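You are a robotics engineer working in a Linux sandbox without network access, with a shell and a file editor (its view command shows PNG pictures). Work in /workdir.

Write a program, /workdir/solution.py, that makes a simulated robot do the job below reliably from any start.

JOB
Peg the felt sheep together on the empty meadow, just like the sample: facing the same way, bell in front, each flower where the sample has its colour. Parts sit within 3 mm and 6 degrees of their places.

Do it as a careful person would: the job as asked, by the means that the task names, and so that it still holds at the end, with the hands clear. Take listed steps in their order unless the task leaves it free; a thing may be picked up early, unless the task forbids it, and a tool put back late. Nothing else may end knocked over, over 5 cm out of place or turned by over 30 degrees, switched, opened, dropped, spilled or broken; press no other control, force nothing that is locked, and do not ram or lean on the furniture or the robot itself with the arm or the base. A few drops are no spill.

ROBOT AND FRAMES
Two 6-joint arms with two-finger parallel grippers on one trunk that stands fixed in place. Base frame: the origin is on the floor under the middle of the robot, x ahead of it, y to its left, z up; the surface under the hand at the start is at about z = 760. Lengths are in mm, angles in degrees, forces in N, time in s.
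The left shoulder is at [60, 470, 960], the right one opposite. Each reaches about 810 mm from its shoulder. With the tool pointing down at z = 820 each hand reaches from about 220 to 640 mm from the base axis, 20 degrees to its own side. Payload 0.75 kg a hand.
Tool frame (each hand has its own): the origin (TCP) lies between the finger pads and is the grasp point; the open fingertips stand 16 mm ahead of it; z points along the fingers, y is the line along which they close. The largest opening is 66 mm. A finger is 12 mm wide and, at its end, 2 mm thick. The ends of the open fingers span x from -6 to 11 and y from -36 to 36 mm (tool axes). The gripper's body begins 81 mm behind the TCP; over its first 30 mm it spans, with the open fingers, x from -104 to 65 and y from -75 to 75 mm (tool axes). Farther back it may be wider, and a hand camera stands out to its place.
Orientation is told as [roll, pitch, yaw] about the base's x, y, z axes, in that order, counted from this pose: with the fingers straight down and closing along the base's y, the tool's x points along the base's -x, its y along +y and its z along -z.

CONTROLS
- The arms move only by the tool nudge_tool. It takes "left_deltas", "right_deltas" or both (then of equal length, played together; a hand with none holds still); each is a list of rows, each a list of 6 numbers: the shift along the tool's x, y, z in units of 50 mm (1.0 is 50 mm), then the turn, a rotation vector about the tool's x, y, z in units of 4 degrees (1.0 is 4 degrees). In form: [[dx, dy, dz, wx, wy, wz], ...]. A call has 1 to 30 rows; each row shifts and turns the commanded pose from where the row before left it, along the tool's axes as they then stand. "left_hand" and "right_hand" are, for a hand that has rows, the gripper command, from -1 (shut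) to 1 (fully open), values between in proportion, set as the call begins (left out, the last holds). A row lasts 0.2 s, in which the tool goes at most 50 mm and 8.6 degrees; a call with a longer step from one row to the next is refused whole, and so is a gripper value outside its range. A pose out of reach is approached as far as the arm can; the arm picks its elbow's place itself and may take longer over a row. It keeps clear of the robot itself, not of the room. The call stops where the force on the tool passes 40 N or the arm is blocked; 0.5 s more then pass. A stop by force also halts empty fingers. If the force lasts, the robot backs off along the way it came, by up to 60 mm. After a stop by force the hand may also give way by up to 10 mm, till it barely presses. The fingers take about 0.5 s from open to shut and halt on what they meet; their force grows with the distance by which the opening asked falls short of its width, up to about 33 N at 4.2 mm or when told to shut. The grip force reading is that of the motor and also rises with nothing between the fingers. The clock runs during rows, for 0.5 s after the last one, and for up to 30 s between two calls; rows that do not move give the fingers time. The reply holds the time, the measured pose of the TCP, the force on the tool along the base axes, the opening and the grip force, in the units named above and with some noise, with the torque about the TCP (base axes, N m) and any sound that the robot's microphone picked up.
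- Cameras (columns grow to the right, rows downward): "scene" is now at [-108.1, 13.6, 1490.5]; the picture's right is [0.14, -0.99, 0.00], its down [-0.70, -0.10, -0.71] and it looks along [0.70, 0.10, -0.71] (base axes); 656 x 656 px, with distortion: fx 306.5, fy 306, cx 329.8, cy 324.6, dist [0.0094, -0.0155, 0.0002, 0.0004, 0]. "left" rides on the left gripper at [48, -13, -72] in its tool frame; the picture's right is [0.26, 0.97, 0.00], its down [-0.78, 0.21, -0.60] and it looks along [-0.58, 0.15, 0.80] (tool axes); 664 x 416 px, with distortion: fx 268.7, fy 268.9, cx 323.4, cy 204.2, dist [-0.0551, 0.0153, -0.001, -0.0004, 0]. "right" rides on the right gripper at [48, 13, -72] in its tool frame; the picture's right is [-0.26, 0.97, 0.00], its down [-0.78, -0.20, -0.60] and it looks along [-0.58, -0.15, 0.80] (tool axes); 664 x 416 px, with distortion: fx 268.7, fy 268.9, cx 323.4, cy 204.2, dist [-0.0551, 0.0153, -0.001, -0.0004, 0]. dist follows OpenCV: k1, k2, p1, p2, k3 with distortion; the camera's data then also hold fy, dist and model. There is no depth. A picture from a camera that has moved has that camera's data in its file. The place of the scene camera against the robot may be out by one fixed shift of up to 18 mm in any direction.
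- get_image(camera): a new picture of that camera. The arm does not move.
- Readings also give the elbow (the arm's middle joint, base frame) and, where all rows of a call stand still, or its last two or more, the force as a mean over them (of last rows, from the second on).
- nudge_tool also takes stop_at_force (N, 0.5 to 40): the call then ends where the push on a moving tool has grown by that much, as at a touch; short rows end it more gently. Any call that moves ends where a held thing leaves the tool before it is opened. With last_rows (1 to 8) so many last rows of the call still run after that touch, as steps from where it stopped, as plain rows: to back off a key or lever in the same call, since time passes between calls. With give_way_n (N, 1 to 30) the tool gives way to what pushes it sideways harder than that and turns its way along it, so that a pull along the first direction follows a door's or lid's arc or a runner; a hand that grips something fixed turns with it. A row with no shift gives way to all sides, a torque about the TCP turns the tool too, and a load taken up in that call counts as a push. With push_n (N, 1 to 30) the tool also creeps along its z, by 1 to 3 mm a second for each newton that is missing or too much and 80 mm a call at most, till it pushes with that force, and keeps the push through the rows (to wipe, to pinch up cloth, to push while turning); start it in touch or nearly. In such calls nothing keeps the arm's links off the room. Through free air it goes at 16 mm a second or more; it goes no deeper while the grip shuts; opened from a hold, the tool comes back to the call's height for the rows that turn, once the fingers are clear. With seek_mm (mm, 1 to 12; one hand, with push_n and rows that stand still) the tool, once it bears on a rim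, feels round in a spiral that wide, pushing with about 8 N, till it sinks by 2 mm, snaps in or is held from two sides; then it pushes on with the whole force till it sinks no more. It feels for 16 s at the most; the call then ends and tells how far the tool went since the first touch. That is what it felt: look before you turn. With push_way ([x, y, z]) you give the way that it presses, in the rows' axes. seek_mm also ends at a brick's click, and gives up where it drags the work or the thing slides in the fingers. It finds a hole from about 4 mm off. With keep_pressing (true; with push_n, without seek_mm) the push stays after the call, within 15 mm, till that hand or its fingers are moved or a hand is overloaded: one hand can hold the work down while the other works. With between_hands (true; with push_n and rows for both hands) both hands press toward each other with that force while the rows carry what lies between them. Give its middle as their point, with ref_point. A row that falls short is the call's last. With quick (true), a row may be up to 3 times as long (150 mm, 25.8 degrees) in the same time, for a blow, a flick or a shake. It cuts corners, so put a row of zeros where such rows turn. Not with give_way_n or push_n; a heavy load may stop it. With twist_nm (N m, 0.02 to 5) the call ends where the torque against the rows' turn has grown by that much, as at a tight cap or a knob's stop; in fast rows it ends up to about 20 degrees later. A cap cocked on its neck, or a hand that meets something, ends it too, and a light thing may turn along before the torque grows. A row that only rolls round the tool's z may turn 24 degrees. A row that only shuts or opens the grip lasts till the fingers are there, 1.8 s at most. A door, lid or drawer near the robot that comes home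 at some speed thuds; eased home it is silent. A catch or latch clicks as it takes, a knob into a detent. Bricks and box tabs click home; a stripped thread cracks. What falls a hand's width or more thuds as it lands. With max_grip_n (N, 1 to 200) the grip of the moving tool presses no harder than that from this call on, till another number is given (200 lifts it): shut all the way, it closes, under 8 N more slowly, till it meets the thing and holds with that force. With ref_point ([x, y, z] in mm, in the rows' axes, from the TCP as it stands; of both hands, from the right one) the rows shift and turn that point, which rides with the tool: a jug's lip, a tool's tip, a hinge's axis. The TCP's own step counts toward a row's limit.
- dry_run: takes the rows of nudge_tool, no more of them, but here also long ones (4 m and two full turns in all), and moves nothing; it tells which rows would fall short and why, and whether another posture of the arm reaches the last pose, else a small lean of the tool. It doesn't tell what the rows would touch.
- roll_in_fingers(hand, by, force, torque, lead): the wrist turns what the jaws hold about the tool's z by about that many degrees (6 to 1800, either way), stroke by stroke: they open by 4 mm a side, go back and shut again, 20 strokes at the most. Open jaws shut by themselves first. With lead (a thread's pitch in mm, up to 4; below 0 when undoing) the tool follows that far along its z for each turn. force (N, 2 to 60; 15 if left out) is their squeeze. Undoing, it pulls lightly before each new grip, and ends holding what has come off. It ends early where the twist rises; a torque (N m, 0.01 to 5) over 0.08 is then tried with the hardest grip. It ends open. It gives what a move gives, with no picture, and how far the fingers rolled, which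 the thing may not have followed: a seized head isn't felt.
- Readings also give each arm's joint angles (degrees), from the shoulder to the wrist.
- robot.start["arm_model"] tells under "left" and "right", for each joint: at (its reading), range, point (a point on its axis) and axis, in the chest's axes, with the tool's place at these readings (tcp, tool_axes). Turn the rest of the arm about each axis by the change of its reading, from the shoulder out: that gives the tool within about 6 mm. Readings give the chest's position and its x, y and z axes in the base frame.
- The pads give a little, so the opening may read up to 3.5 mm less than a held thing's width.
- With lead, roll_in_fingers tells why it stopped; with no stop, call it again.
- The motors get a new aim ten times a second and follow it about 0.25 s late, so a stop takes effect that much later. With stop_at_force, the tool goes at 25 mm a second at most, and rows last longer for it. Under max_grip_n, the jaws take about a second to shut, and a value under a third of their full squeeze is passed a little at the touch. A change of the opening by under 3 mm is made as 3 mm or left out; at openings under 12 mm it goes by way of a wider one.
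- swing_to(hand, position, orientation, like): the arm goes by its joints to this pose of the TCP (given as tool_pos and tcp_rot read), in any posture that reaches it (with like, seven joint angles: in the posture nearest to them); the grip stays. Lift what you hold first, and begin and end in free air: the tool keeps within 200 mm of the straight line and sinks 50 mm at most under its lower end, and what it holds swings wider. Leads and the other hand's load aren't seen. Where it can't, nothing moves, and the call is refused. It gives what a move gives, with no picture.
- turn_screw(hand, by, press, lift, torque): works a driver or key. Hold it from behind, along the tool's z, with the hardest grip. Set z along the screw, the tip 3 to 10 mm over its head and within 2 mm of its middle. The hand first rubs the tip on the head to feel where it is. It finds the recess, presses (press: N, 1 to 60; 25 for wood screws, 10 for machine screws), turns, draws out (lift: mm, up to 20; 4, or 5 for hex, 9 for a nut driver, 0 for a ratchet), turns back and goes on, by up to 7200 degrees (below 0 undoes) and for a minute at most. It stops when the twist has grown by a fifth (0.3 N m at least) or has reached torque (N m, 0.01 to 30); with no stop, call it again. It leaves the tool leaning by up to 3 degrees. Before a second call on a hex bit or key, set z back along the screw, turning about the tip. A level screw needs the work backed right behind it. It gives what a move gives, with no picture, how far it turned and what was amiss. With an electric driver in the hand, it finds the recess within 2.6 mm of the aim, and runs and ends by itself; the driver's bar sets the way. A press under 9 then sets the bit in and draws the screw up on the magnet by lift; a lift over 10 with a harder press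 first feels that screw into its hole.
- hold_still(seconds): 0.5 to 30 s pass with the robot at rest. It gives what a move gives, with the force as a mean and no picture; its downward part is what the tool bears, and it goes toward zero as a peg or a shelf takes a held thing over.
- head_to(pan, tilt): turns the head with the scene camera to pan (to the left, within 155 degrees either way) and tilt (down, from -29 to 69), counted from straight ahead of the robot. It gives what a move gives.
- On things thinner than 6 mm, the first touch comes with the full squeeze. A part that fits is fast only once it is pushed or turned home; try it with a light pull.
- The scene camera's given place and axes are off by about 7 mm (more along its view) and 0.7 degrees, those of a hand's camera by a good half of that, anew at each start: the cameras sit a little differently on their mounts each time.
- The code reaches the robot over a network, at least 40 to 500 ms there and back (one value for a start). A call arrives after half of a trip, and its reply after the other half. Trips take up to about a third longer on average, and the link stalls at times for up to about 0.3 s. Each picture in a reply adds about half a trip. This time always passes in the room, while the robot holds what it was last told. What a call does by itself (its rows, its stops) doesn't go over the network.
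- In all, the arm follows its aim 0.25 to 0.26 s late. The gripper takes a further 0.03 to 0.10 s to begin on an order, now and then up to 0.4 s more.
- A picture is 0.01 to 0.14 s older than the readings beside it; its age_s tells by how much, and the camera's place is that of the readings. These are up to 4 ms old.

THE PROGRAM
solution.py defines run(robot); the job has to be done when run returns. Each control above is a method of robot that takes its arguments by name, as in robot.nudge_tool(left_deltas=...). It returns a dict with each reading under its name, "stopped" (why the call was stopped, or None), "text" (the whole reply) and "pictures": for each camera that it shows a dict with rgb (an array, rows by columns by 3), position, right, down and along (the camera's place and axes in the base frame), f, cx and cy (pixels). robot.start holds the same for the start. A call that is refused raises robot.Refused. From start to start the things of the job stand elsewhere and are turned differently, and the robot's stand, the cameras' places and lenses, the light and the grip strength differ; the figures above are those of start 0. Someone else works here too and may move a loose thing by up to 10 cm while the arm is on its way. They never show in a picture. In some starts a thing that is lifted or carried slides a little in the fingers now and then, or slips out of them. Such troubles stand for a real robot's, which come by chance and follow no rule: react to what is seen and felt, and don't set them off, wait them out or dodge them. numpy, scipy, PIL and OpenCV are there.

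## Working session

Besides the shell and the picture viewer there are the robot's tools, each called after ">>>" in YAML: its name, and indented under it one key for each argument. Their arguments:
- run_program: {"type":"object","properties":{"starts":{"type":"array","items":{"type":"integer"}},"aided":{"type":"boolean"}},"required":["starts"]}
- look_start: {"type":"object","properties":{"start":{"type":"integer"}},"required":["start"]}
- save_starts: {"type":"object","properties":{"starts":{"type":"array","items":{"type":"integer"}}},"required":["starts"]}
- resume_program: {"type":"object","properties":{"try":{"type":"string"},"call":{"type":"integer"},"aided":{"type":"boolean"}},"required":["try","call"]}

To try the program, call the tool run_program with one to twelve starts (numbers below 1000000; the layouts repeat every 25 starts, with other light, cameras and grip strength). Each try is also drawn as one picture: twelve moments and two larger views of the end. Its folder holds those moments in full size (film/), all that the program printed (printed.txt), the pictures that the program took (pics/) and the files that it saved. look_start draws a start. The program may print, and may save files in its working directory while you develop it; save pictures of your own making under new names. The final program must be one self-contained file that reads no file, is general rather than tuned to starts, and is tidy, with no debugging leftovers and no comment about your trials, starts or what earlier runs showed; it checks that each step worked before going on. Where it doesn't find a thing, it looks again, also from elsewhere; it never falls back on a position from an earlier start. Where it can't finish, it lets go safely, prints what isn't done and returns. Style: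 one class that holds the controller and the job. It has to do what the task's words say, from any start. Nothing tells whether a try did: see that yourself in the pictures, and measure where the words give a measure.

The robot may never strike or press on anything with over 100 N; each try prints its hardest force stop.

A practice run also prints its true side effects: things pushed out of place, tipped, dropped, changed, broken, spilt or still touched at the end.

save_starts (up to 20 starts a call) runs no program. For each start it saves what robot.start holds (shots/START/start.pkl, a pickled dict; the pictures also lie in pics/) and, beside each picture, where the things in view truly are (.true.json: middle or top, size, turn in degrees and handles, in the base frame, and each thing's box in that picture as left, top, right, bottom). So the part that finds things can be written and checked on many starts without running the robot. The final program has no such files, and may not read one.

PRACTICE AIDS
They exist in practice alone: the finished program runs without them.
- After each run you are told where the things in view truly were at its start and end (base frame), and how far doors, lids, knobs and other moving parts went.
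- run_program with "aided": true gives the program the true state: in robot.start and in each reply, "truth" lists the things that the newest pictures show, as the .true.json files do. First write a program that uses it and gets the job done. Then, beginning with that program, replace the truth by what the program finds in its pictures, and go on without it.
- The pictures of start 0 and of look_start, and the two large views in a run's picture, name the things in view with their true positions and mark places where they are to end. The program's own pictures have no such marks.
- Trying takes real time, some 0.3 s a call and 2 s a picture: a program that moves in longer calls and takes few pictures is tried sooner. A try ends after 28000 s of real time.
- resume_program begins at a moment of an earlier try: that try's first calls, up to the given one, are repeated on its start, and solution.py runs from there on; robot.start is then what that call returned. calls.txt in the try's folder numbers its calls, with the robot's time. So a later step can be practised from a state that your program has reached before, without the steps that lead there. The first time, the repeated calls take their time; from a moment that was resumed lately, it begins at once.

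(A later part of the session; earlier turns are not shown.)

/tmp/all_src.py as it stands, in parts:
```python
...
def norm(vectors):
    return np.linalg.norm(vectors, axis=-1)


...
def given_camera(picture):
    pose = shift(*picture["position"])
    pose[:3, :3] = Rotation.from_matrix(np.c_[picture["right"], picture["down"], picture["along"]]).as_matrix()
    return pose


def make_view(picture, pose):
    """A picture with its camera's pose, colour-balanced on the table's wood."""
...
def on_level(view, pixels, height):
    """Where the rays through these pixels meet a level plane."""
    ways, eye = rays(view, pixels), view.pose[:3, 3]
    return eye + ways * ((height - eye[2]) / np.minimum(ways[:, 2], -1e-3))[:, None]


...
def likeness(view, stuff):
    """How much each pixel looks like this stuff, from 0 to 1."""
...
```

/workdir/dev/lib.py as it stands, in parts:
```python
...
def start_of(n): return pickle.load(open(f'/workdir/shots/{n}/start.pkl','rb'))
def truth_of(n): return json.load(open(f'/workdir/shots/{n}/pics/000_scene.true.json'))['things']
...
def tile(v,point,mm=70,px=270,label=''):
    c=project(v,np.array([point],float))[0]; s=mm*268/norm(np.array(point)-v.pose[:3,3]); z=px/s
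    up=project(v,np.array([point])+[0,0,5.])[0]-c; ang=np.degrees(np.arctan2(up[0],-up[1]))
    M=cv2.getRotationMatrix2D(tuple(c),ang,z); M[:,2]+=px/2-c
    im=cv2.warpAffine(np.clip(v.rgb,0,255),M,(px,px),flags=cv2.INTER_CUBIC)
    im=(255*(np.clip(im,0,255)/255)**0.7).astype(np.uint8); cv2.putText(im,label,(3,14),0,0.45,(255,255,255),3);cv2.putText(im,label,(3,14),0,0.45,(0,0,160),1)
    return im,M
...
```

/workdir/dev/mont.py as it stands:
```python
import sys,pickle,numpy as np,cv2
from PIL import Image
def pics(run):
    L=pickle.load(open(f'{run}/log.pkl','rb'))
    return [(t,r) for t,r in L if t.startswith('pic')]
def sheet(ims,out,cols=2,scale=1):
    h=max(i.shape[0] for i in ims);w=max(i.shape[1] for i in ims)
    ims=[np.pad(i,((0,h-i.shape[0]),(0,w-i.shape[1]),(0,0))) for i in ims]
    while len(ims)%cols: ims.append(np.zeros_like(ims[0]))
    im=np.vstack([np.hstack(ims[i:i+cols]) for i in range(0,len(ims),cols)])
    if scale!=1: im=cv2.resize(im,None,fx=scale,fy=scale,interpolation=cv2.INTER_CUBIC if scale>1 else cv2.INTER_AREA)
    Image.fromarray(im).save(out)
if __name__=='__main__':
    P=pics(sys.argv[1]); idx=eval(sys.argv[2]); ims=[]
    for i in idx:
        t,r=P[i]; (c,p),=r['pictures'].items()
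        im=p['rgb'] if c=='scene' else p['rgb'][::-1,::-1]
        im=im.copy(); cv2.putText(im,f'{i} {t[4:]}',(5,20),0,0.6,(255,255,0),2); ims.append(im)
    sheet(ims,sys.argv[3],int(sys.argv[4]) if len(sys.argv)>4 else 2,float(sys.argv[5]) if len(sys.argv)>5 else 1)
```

View /workdir/v_a.png

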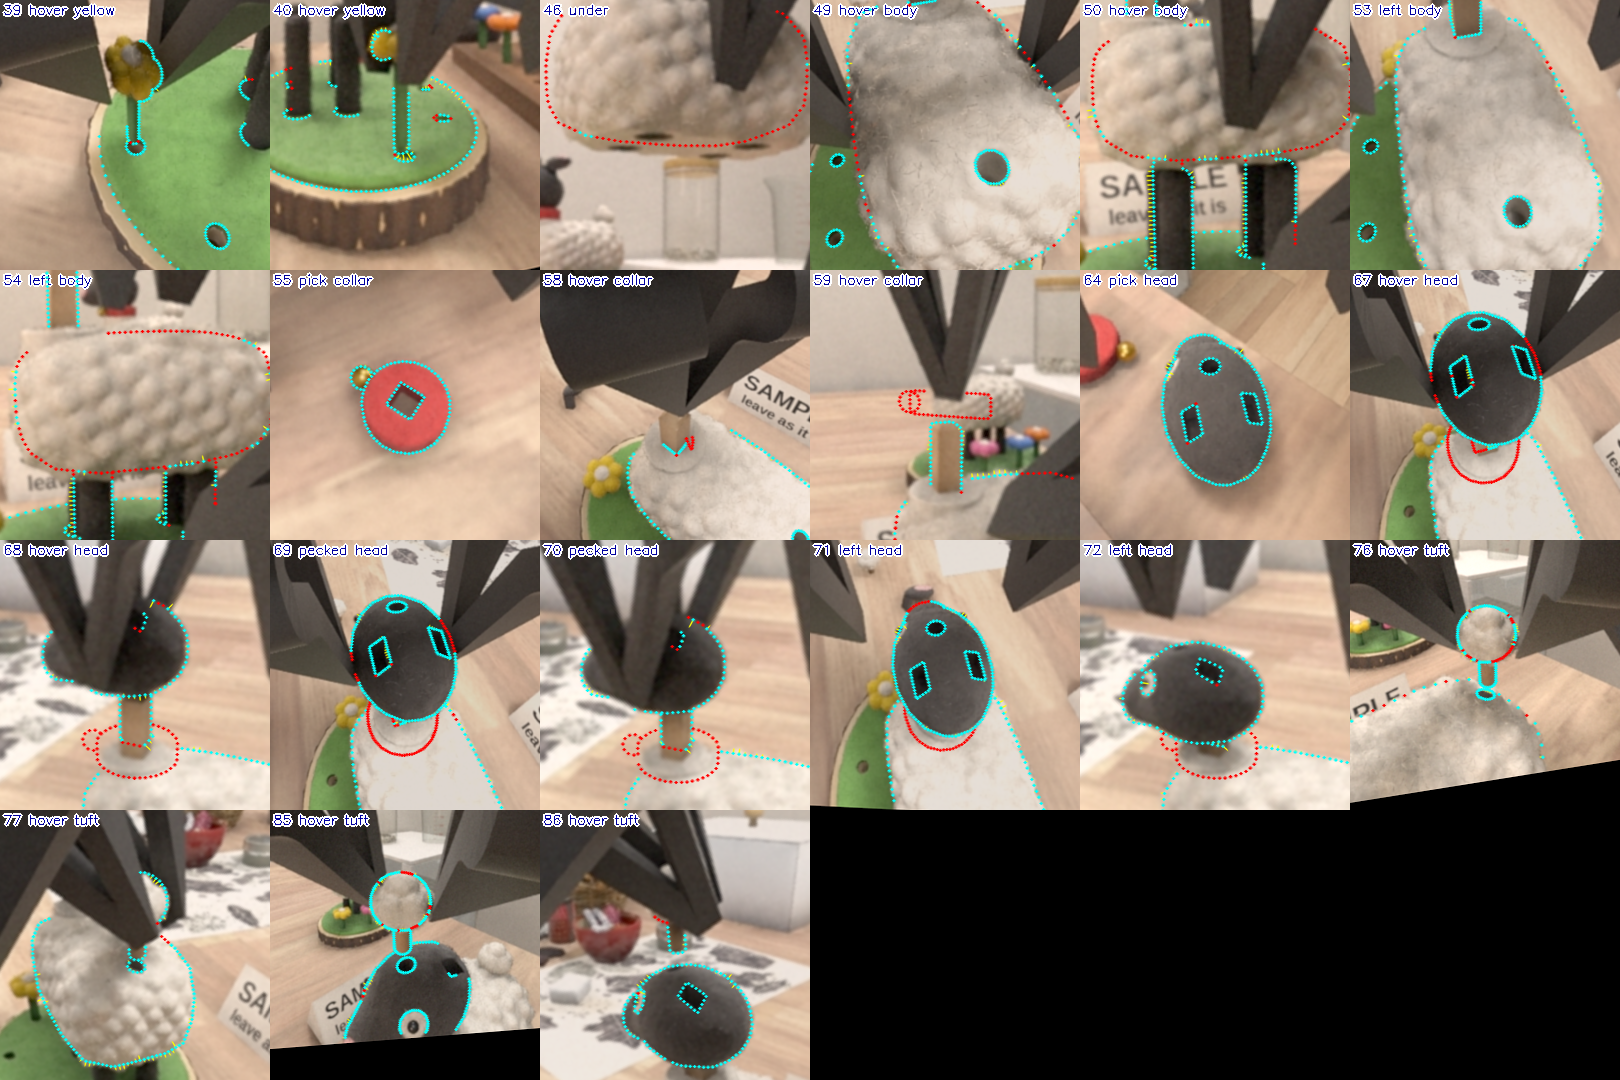

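```bash
cd /workdir; cat > dev/s1.py <<'E'
exec(open('/workdir/dev/lib.py').read())
ims=[]
for n in range(25):
    p=start_of(n)['pictures']['scene'];v=make_view(p,given_camera(p));m=truth_of(n)[0]
    g=cv2.morphologyEx((likeness(v,'grass')>.4).astype(np.uint8),cv2.MORPH_CLOSE,np.ones((5,5)));k,lab,st,c=cv2.connectedComponentsWithStats(g)
    P=on_level(v,c,780);d=norm(P[:,:2]-m['centre'][:2]);ok=[i for i in range(1,k) if 120<d[i]<420 and st[i,4]>25]
    if not ok: ims.append(np.zeros((200,200,3),np.uint8));continue
    i=max(ok,key=lambda i:st[i,4]);print(n,P[i].round(),int(d[i]),m['yaw'],end='; ')
    ims.append(tile(v,P[i]+[10,0,50],300,200,f"{n} {m['yaw']}")[0])
sheet(ims,'v_a.png',7)
E
python3 dev/s1.py
```

```text
0 [ 639. -248.  780.] 218 136.0; 1 [ 696. -175.  780.] 191 -126.0; 2 [ 682. -186.  780.] 170 -140.0; 3 [ 645. -241.  780.] 210 -147.0; 4 [ 718. -279.  780.] 299 -131.0; 5 [ 649. -114.  780.] 247 -92.0; 6 [ 646. -248.  780.] 236 -142.0; 7 [677. -46. 780.] 247 -107.0; 8 [ 637. -227.  780.] 187 -132.0; 10 [ 701. -196.  780.] 202 144.0; 11 [ 710. -215.  780.] 262 -47.0; 12 [ 670. -367.  780.] 286 -135.0; 14 [645.   9. 780.] 253 -90.0; 15 [ 606. -385.  780.] 241 -131.0; 17 [685. -21. 780.] 259 -99.0; 18 [707. -35. 780.] 229 -101.0; 19 [ 644. -216.  780.] 213 -139.0; 20 [ 688. -303.  780.] 214 47.0; 21 [ 641. -330.  780.] 251 -147.0; 22 [ 721. -215.  780.] 253 -44.0; 23 [ 654. -233.  780.] 244 -134.0; 24 [617. -44. 780.] 215 -81.0; 
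```

View /workdir/v_a.png

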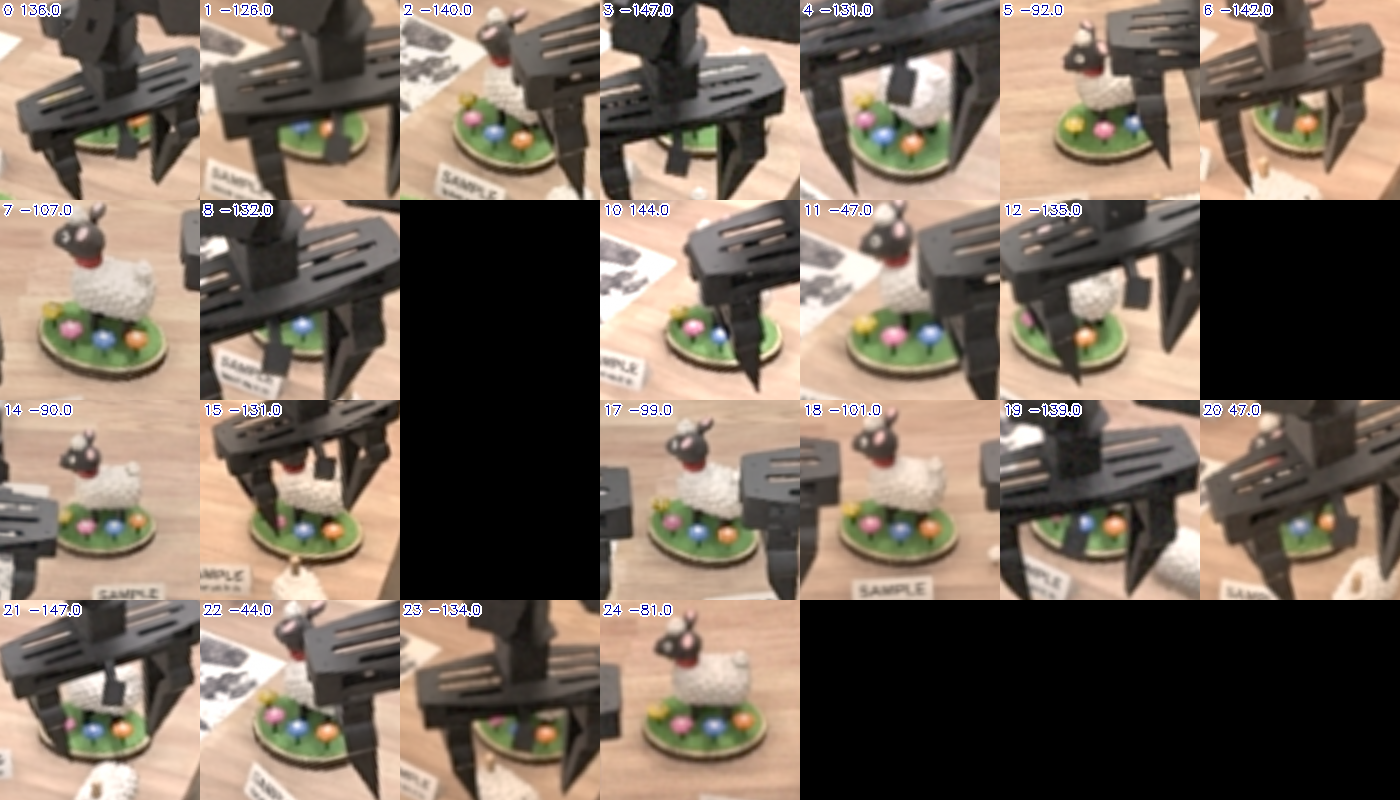

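```bash
cd /workdir; ls; ls src dev runs; wc -l src/* dev/*; cat src/a_geom.py src/b_shapes.py
```

```text
dev
m1.py
m2.py
pics
runs
shots
solution.py
src
start0
tl.py
v_a.png
v_b.png
v_c.png
v_layouts.png
v_scenes.png
dev:
base0.py
crop.py
dry.py
e1.py
e2.py
e3.py
e4.py
e5.py
e6.py
e7.py
f1.py
f2.pkl
f2.py
f3.py
f3_body.pkl
f3_collar.pkl
f3_ear.pkl
f3_flower.pkl
f3_head.pkl
f3_leg.pkl
f3_tuft.pkl
f4.py
f5.py
f6.py
j1.py
j2.py
j3.py
kin.py
lib.py
lib_head.txt
logger.py
mk.sh
mont.py
plot.py
pnp.pkl
s1.py
t1.py
t10.py
t11.py
t2.py
t3.py
t4.py
t5.py
t6.py
t7.py
t8.py
t9.py
vis0.py

runs:
002_start1
004_start5
005_start4
005_start5
006_start5
007_start5
008_start5
009_start5
010_start5
011_start5

src:
a_geom.py
b_shapes.py
c_vision.py
e_motion.py
    149 src/a_geom.py
    168 src/b_shapes.py
    296 src/c_vision.py
    235 src/e_motion.py
     34 dev/base0.py
      8 dev/crop.py
     20 dev/dry.py
     16 dev/e1.py
     24 dev/e2.py
     28 dev/e3.py
     48 dev/e4.py
     18 dev/e5.py
     85 dev/e6.py
    100 dev/e7.py
     27 dev/f1.py
   2108 dev/f2.pkl
     43 dev/f2.py
     79 dev/f3.py
    142 dev/f3_body.pkl
    234 dev/f3_collar.pkl
    149 dev/f3_ear.pkl
    365 dev/f3_flower.pkl
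    183 dev/f3_head.pkl
     51 dev/f3_leg.pkl
    184 dev/f3_tuft.pkl
     11 dev/f4.py
     21 dev/f5.py
     13 dev/f6.py
     13 dev/j1.py
     20 dev/j2.py
     10 dev/j3.py
     31 dev/kin.py
    131 dev/lib.py
      6 dev/lib_head.txt
     23 dev/logger.py
      2 dev/mk.sh
     19 dev/mont.py
     13 dev/plot.py
   1296 dev/pnp.pkl
     10 dev/s1.py
     13 dev/t1.py
     11 dev/t10.py
     14 dev/t11.py
     16 dev/t2.py
     16 dev/t3.py
     17 dev/t4.py
     10 dev/t5.py
     37 dev/t6.py
     21 dev/t7.py
     47 dev/t8.py
      9 dev/t9.py
     32 dev/vis0.py
   6656 total
"""Peg the felt sheep together on the empty meadow, like the sample.

Lengths are in mm, angles in degrees, poses are 4 x 4 matrices in the base frame.
"""
import functools
import itertools
from types import SimpleNamespace as Record

import cv2
import numpy as np
from scipy import ndimage
from scipy.optimize import least_squares
from scipy.spatial import ConvexHull
from scipy.spatial.transform import Rotation

TABLE = 760.0
HANDS = ("left", "right")
OTHER = {"left": "right", "right": "left"}
FULL_OPEN = 66.0


# ---------------------------------------------------------------- geometry

def shift(x=0.0, y=0.0, z=0.0):
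    pose = np.eye(4)
    pose[:3, 3] = x, y, z
    return pose


def turn(axis, angle):
    """Rotation about one axis; an array of angles gives an array of poses."""
    angle = np.radians(angle)
    i, j = {"x": (1, 2), "y": (2, 0), "z": (0, 1)}[axis]
    pose = np.zeros(np.shape(angle) + (4, 4)) + np.eye(4)
    pose[..., i, i] = pose[..., j, j] = np.cos(angle)
    pose[..., j, i] = np.sin(angle)
    pose[..., i, j] = -np.sin(angle)
    return pose


def twist(six):
    """Pose from a shift and a rotation vector."""
    pose = shift(*six[:3])
    pose[:3, :3] = Rotation.from_rotvec(np.radians(six[3:])).as_matrix()
    return pose


def untwist(pose):
    return np.r_[pose[:3, 3], np.degrees(Rotation.from_matrix(pose[:3, :3]).as_rotvec())]


def inv(pose):
    return np.linalg.inv(pose)


def carry(pose, points):
    """Points (n x 3) moved by one pose, or by each of an array of poses."""
    return np.asarray(points, float) @ np.swapaxes(pose[..., :3, :3], -1, -2) + (
        pose[..., None, :3, 3] if pose.ndim > 2 else pose[:3, 3])


def norm(vectors):
    return np.linalg.norm(vectors, axis=-1)


def wrap(angle):
    return (angle + 180.0) % 360.0 - 180.0


def heading(vector):
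    return np.degrees(np.arctan2(vector[1], vector[0]))


def angle_between(a, b):
    return np.degrees(np.arccos(np.clip(np.sum(a * b, -1) / norm(a) / norm(b), -1, 1)))


def difference(pose, reference):
    """Shift and rotation, in base axes, that lead from the reference to the pose."""
    return np.r_[pose[:3, 3] - reference[:3, 3], untwist(pose @ inv(reference))[3:]]


def blend(a, b, share):
    step = difference(b, a) * share
    return shift(*(a[:3, 3] + step[:3])) @ twist(np.r_[0, 0, 0, step[3:]]) @ shift(*-a[:3, 3]) @ a


def pointing(azimuth, lean, spin=0.0):
    """Tool orientation: the fingers lean from straight down toward the azimuth."""
    return turn("z", azimuth) @ turn("y", -np.asarray(lean)) @ turn("z", spin) @ turn("y", 180.0)


# ---------------------------------------------------------------- arm kinematics

def arm_geometry(start, hand):
    """Link lengths and joint ranges of a six-joint arm with a spherical wrist."""
    model = start["arm_model"][hand]
    points = np.array(model["point"]) + start["chest position"]
    shoulder, elbow, wrist = points[1], points[3], points[5]
    bend = angle_between(elbow - shoulder, wrist - elbow) - model["at"][3]
    return Record(
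        shoulder=shoulder, upper=norm(elbow - shoulder), fore=norm(wrist - elbow), crank=-bend,
        tool=norm(np.array(model["tcp"]) + start["chest position"] - wrist),
        sense=np.sign(model["axis"][0][2]), range=np.array(model["range"])[[0, 1, 3, 4, 5, 6]])


def forward(arm, joints):
    """Frames of the elbow, the wrist and the tool."""
    q = np.moveaxis(np.asarray(joints, float), -1, 0)
    elbow = (shift(*arm.shoulder) @ turn("z", arm.sense * q[0]) @ turn("y", q[1] + arm.crank)
             @ shift(z=arm.upper))
    wrist = elbow @ turn("y", q[2] - arm.crank) @ shift(z=arm.fore)
    tool = (wrist @ turn("z", arm.sense * q[3]) @ turn("y", q[4]) @ turn("z", arm.sense * q[5])
            @ shift(z=arm.tool))
    return elbow, wrist, tool


def inverse(arm, tool):
    """Joint angles with the elbow up and the wrist bent down; NaN where out of reach."""
    reach = tool[..., :3, 3] - arm.tool * tool[..., :3, 2] - arm.shoulder
    azimuth = np.degrees(np.arctan2(reach[..., 1], reach[..., 0]))
    with np.errstate(invalid="ignore"):
        bend = np.arccos((norm(reach) ** 2 - arm.upper ** 2 - arm.fore ** 2) / (2 * arm.upper * arm.fore))
    upper = np.degrees(np.arctan2(norm(reach[..., :2]), reach[..., 2])
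                       - np.arctan2(arm.fore * np.sin(bend), arm.upper + arm.fore * np.cos(bend)))
    bend = np.degrees(bend)
    rest = turn("y", -upper - bend) @ turn("z", -azimuth) @ tool
    return np.stack([
        arm.sense * azimuth, upper - arm.crank, bend + arm.crank,
        arm.sense * np.degrees(np.arctan2(rest[..., 1, 2], rest[..., 0, 2])),
        np.degrees(np.arccos(np.clip(rest[..., 2, 2], -1, 1))),
        arm.sense * np.degrees(np.arctan2(rest[..., 2, 1], -rest[..., 2, 0]))], -1)


def read_pose(reply, hand):
    roll, pitch, yaw = reply[hand + "_tcp_rot"]
    return (shift(*reply[hand + "_tool_pos"]) @ turn("z", yaw) @ turn("y", pitch) @ turn("x", roll)
            @ turn("y", 180.0))



def read_joints(arm, reply, hand):
    """The joint angles that agree best with the rounded readings of both the joints and the tool."""
    joints = np.delete(reply[hand + "_joint angles"], 2)
    here, *moved = forward(arm, joints + np.r_[np.zeros((1, 6)), 0.01 * np.eye(6)])[2]
    weights = np.array([1, 1, 1, 0.7, 0.7, 0.7])
    rows = np.array([difference(pose, here) * weights / 0.01 for pose in moved]).T
    return joints + np.linalg.solve(rows.T @ rows + 2 * np.eye(6),
                                    rows.T @ (difference(read_pose(reply, hand), here) * weights))

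# ---------------------------------------------------------------- shapes
# A shape is a list of convex pieces. A piece with a facing is a mark or a hole's mouth on another.

class Thing(Record):
    """A record that is equal to itself alone."""
    __eq__, __ne__, __hash__ = object.__eq__, object.__ne__, object.__hash__


def piece(points, stuff, facing=None, on=0, trust=1.0, like=None):
    points = np.array(points, float)
    centre = (points.min(0) + points.max(0)) / 2
    solid = facing is None
    return Record(points=points, stuff=stuff, like=like or stuff, on=on, trust=trust, solid=solid, cloud=None,
                  facing=None if solid else np.array(facing, float), centre=centre,
                  radius=norm(points - centre).max(),
                  planes=np.unique(ConvexHull(points).equations.round(4), axis=0) if solid else None)


def ring(a, b=None, z=0.0, x=0.0, y=0.0, count=20):
    angle = np.linspace(0, 2 * np.pi, count, endpoint=False)
    grow = 2 / (1 + np.cos(np.pi / count))
    return np.c_[x + grow * a * np.cos(angle), y + grow * (b or a) * np.sin(angle), np.full(count, z)]


def turned(*profile, x=0.0, y=0.0):
    """Points of a round body from (height, radius) pairs."""
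    return np.concatenate([ring(radius, z=z, x=x, y=y) for z, radius in profile])


def squared(*profile, x=0.0, y=0.0):
    """Points of a four-sided body from (height, half length, half width) triples."""
    return np.array([(x + i * a, y + j * b, z) for z, a, b in profile for i in (-1, 1) for j in (-1, 1)])


def ovoid(radii, centre=(0, 0, 0), power=2.0, count=140):
    k = np.arange(count) + 0.5
    z = 1 - 2 * k / count
    ways = np.c_[np.sqrt(1 - z * z) * np.cos(2.39996 * k), np.sqrt(1 - z * z) * np.sin(2.39996 * k), z]
    ways /= np.sum(np.abs(ways) ** power, 1)[:, None] ** (1 / power)
    return ways * (1 + 1.7 / count) * radii + centre


def place(shape, pose, doubt=(3, 3, 3, 3, 3, 3), floor=-np.inf):
    """A shape at a pose that may be out by the doubt, in its own axes; what lies below the floor is hidden."""
    return Thing(shape=shape, pose=pose, doubt=np.array(doubt, float), pivot=shape[0].centre, floor=floor)


def squashed(shape, middle, axis, factor):
    """A shape pressed flatter along an axis."""
    return [piece(old.points + np.outer((old.points - middle) @ axis, axis) * (factor - 1),
                  old.stuff, old.facing, old.on, old.trust, old.like) for old in shape]


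def cloud(thing):
    """Points spread over a thing's surface, in the base frame."""
    solids = [piece for piece in thing.shape if piece.solid]
    for piece in solids:
        if piece.cloud is None:
            gap = np.clip(piece.radius / 12, 3, 9)
            patches = []
            for corners in piece.points[ConvexHull(piece.points).simplices]:
                steps = int(norm(corners - np.roll(corners, 1, 0)).max() / gap * 1.5) + 1
                i, j = np.triu_indices(steps + 1)
                patches.append(np.c_[i, j - i, steps - j] @ corners / steps)
            points = np.concatenate(patches)
            piece.cloud = points[np.unique(np.round(points / gap), axis=0, return_index=True)[1]]
    return carry(thing.pose, np.concatenate([piece.cloud for piece in solids]))


def clearance(shape, pose, points, enough=40.0):
    """Least distance between a shape at this pose and the points; below zero where they overlap."""
    local = carry(inv(pose), points)
    least = enough
    for piece in shape:
        if piece.solid:
            near = local[np.sum((local - piece.centre) ** 2, 1) < (piece.radius + max(least, 0)) ** 2]
            if len(near):
                least = min(least, (near @ piece.planes[:, :3].T + piece.planes[:, 3]).max(1).min())
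    return least


def lowest(shape, poses):
    return (poses[..., 2, :3] @ np.concatenate([piece.points for piece in shape]).T).min(-1) + poses[..., 2, 3]


@functools.lru_cache(None)
def gripper(opening):
    """The gripper about the point between its fingers; the first four pieces are the fingers."""
    tip = [(x, y, FINGERTIP) for x in (-5, 5) for y in (0, 1.7)]
    middle = [(-16.3, 3, -16), (13.8, 3, -16), (-14, 15.5, -16), (11.4, 15.3, -16)]
    root = [(x, y, z) for x, z in ((-33, -52), (-27, -82), (33, -45), (27, -82)) for y in (5, 29)]
    fingers = [piece((np.array(points) + [0, opening / 2, 0]) * [1, side, 1], stuff, like="finger")
               for side in (1, -1) for points, stuff in ((tip + middle, "finger"), (middle + root, None))]
    return fingers + GRIPPER_BODY


FINGERTIP = 16.0
GRIPPER_BODY = [piece(points, None, like="finger") for points in (
    squared((-81, 33, 76), (-112, 40, 76), x=-3),
    squared((-112, 30, 28), (-220, 34, 34), x=-3),
    squared((-62, 14, 24), (-98, 20, 24), x=48),
    squared((-106, 12, 24), (-125, 38, 24), (-162, 38, 24), x=-70) + np.repeat([[-25, 0, 0], [0, 0, 0]], [4, 8], 0))]
FOREARM = [piece(turned((-330, 42), (30, 42)), None, like="finger")]
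UP, DOWN = (0, 0, 1), (0, 0, -1)
LEG_HOLES = [(8 + i * 19, 14 + j * 11) for i in (-1, 1) for j in (-1, 1)]
FLOWER_HOLES = [(-54, -12), (-24, -35), (14, -38), (48, -25)]
MEADOW_TOP = 20.0
MEADOW = [
    piece(np.r_[ring(68.6, 51, z=MEADOW_TOP, count=40), ring(70.1, 52.5, z=17.9, count=40)], "grass", trust=0.2),
    piece(np.r_[ring(75, 57, count=30), ring(75, 57, z=16, count=30)], None, like="bark")
] + [piece(ring(radius, z=MEADOW_TOP, x=x, y=y), "not grass", UP)
     for holes, radius in ((LEG_HOLES, 6.0), (FLOWER_HOLES, 3.45)) for x, y in holes]


def mark(stuff, centre, azimuth, rise, points, on=0, trust=1.0):
    """A flat mark on a piece, looking toward this azimuth and this high above the level."""
    frame = shift(*centre) @ turn("z", azimuth) @ turn("y", 90 - rise)
    return piece(carry(frame, points), stuff, frame[:3, 2], on, trust)


def on_skull(points):
    """These points, lifted or lowered onto the top of the head."""
    inside = 1 - np.sum(((points[:, :2] - SKULL_CENTRE[:2]) / SKULL_RADII[:2]) ** 2, 1)
    return np.c_[points[:, :2], SKULL_CENTRE[2] + SKULL_RADII[2] * np.sqrt(inside)]


def flower(colour):
    petal = ovoid((4.2, 4.7, 4.2), (7.5, 0, 37.4), count=50)
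    return [piece(turned((0, 2.4), (0.8, 2.9), (36, 2.9)), "stem")] + [
        piece(carry(turn("z", angle), petal), colour, trust=0.4) for angle in range(0, 360, 60)
    ] + [piece(ovoid((5, 5, 4.5), (0, 0, 38.5), count=50), None, like=colour)]


NECK, TAIL = -27.6, 32.5
SKULL_CENTRE, SKULL_RADII = np.array([3.9, 0, 15.9]), np.array([24.3, 18.2, 19.1])
CROWN, EAR_SLOT = -2.0, (12.9, 9.6)
LEG = [piece(turned((0, 3.8), (2.6, 5.5), (53.4, 5.5), (56, 3.8)), "black")]
BODY = [
    piece(ovoid((44.1, 27.6, 22.2), (0, 0, 21.2), 3.9, 200), "wool", trust=0.1),
    piece(squared((46, 4.4, 4.4), (69.6, 4.4, 4.4), (70.5, 3.8, 3.8), x=NECK), "peg"),
    piece(turned((40, 14), (46, 14), x=NECK), None, like="wool"),
    mark("pit", (TAIL, 0, 42.5), 0, 78, ring(3.3, count=12))]
COLLAR = [
    piece(turned((0, 14), (1, 15), (7.7, 15), (8.7, 14)), "red", trust=0.5),
    piece(ovoid((4, 4, 4), (-18.6, 0, 4.5), count=80), "gold"),
    piece(squared((8.7, 4.7, 4.7)), "pit", UP)]
HEAD = [
    piece(np.maximum(ovoid(SKULL_RADII, SKULL_CENTRE), [-99, -99, 0]), "black", trust=0.4),
    piece(np.r_[ovoid((5.5, 9.8, 10.3), (-21.7, 0, 10.2)), ovoid((12.4, 14.4, 12.9), (-8.7, 0, 13.9))],
          "black", trust=0.4),
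    piece(on_skull(ring(3.3, x=CROWN, count=12)), "pit", (-0.2, 0, 1)),
    mark("skin", (-26.9, 0, 13.8), 180, 20, ring(4.4, count=12), on=1)
] + [piece(on_skull(squared((0, 4.2, 2.5), x=EAR_SLOT[0], y=side * EAR_SLOT[1])), "pit", (0.1, 0.6 * side, 0.8))
     for side in (1, -1)
     ] + [mark("white", (-10.4, 12.1 * side, 23.2), 123 * side, 24, ring(4.6, count=12)) for side in (1, -1)]
EAR = [
    piece(carry(shift(0, 11.8, 14.3) @ turn("x", -3.3), ovoid((7.8, 14.6, 5.0), power=2.2)), "black", trust=0.6),
    piece(squared((0, 3.3, 1.4), (1.3, 3.9, 2.0), (14, 3.9, 2.0)), "black"),
    mark("skin", (0, 14.7, 18.3), 90, 86.7, ring(9.4, 4.1, count=16))]
TUFT = [
    piece(ovoid((9.7, 9.7, 9.2), (0, 0, 19.7)), "wool", trust=0.2),
    piece(turned((0, 2.4), (0.8, 2.9), (14, 2.9)), "peg")]
COLOURS = ("yellow", "pink", "blue", "orange")
SHAPES = dict(leg=LEG, body=BODY, collar=COLLAR, head=HEAD, ear=EAR, tuft=TUFT,
              **{colour: flower(colour) for colour in COLOURS})
RACK_TOP = 14.0
RACK = [piece(squared((0, 114, 40), (RACK_TOP, 114, 40), x=60), None, like="rack")]
```

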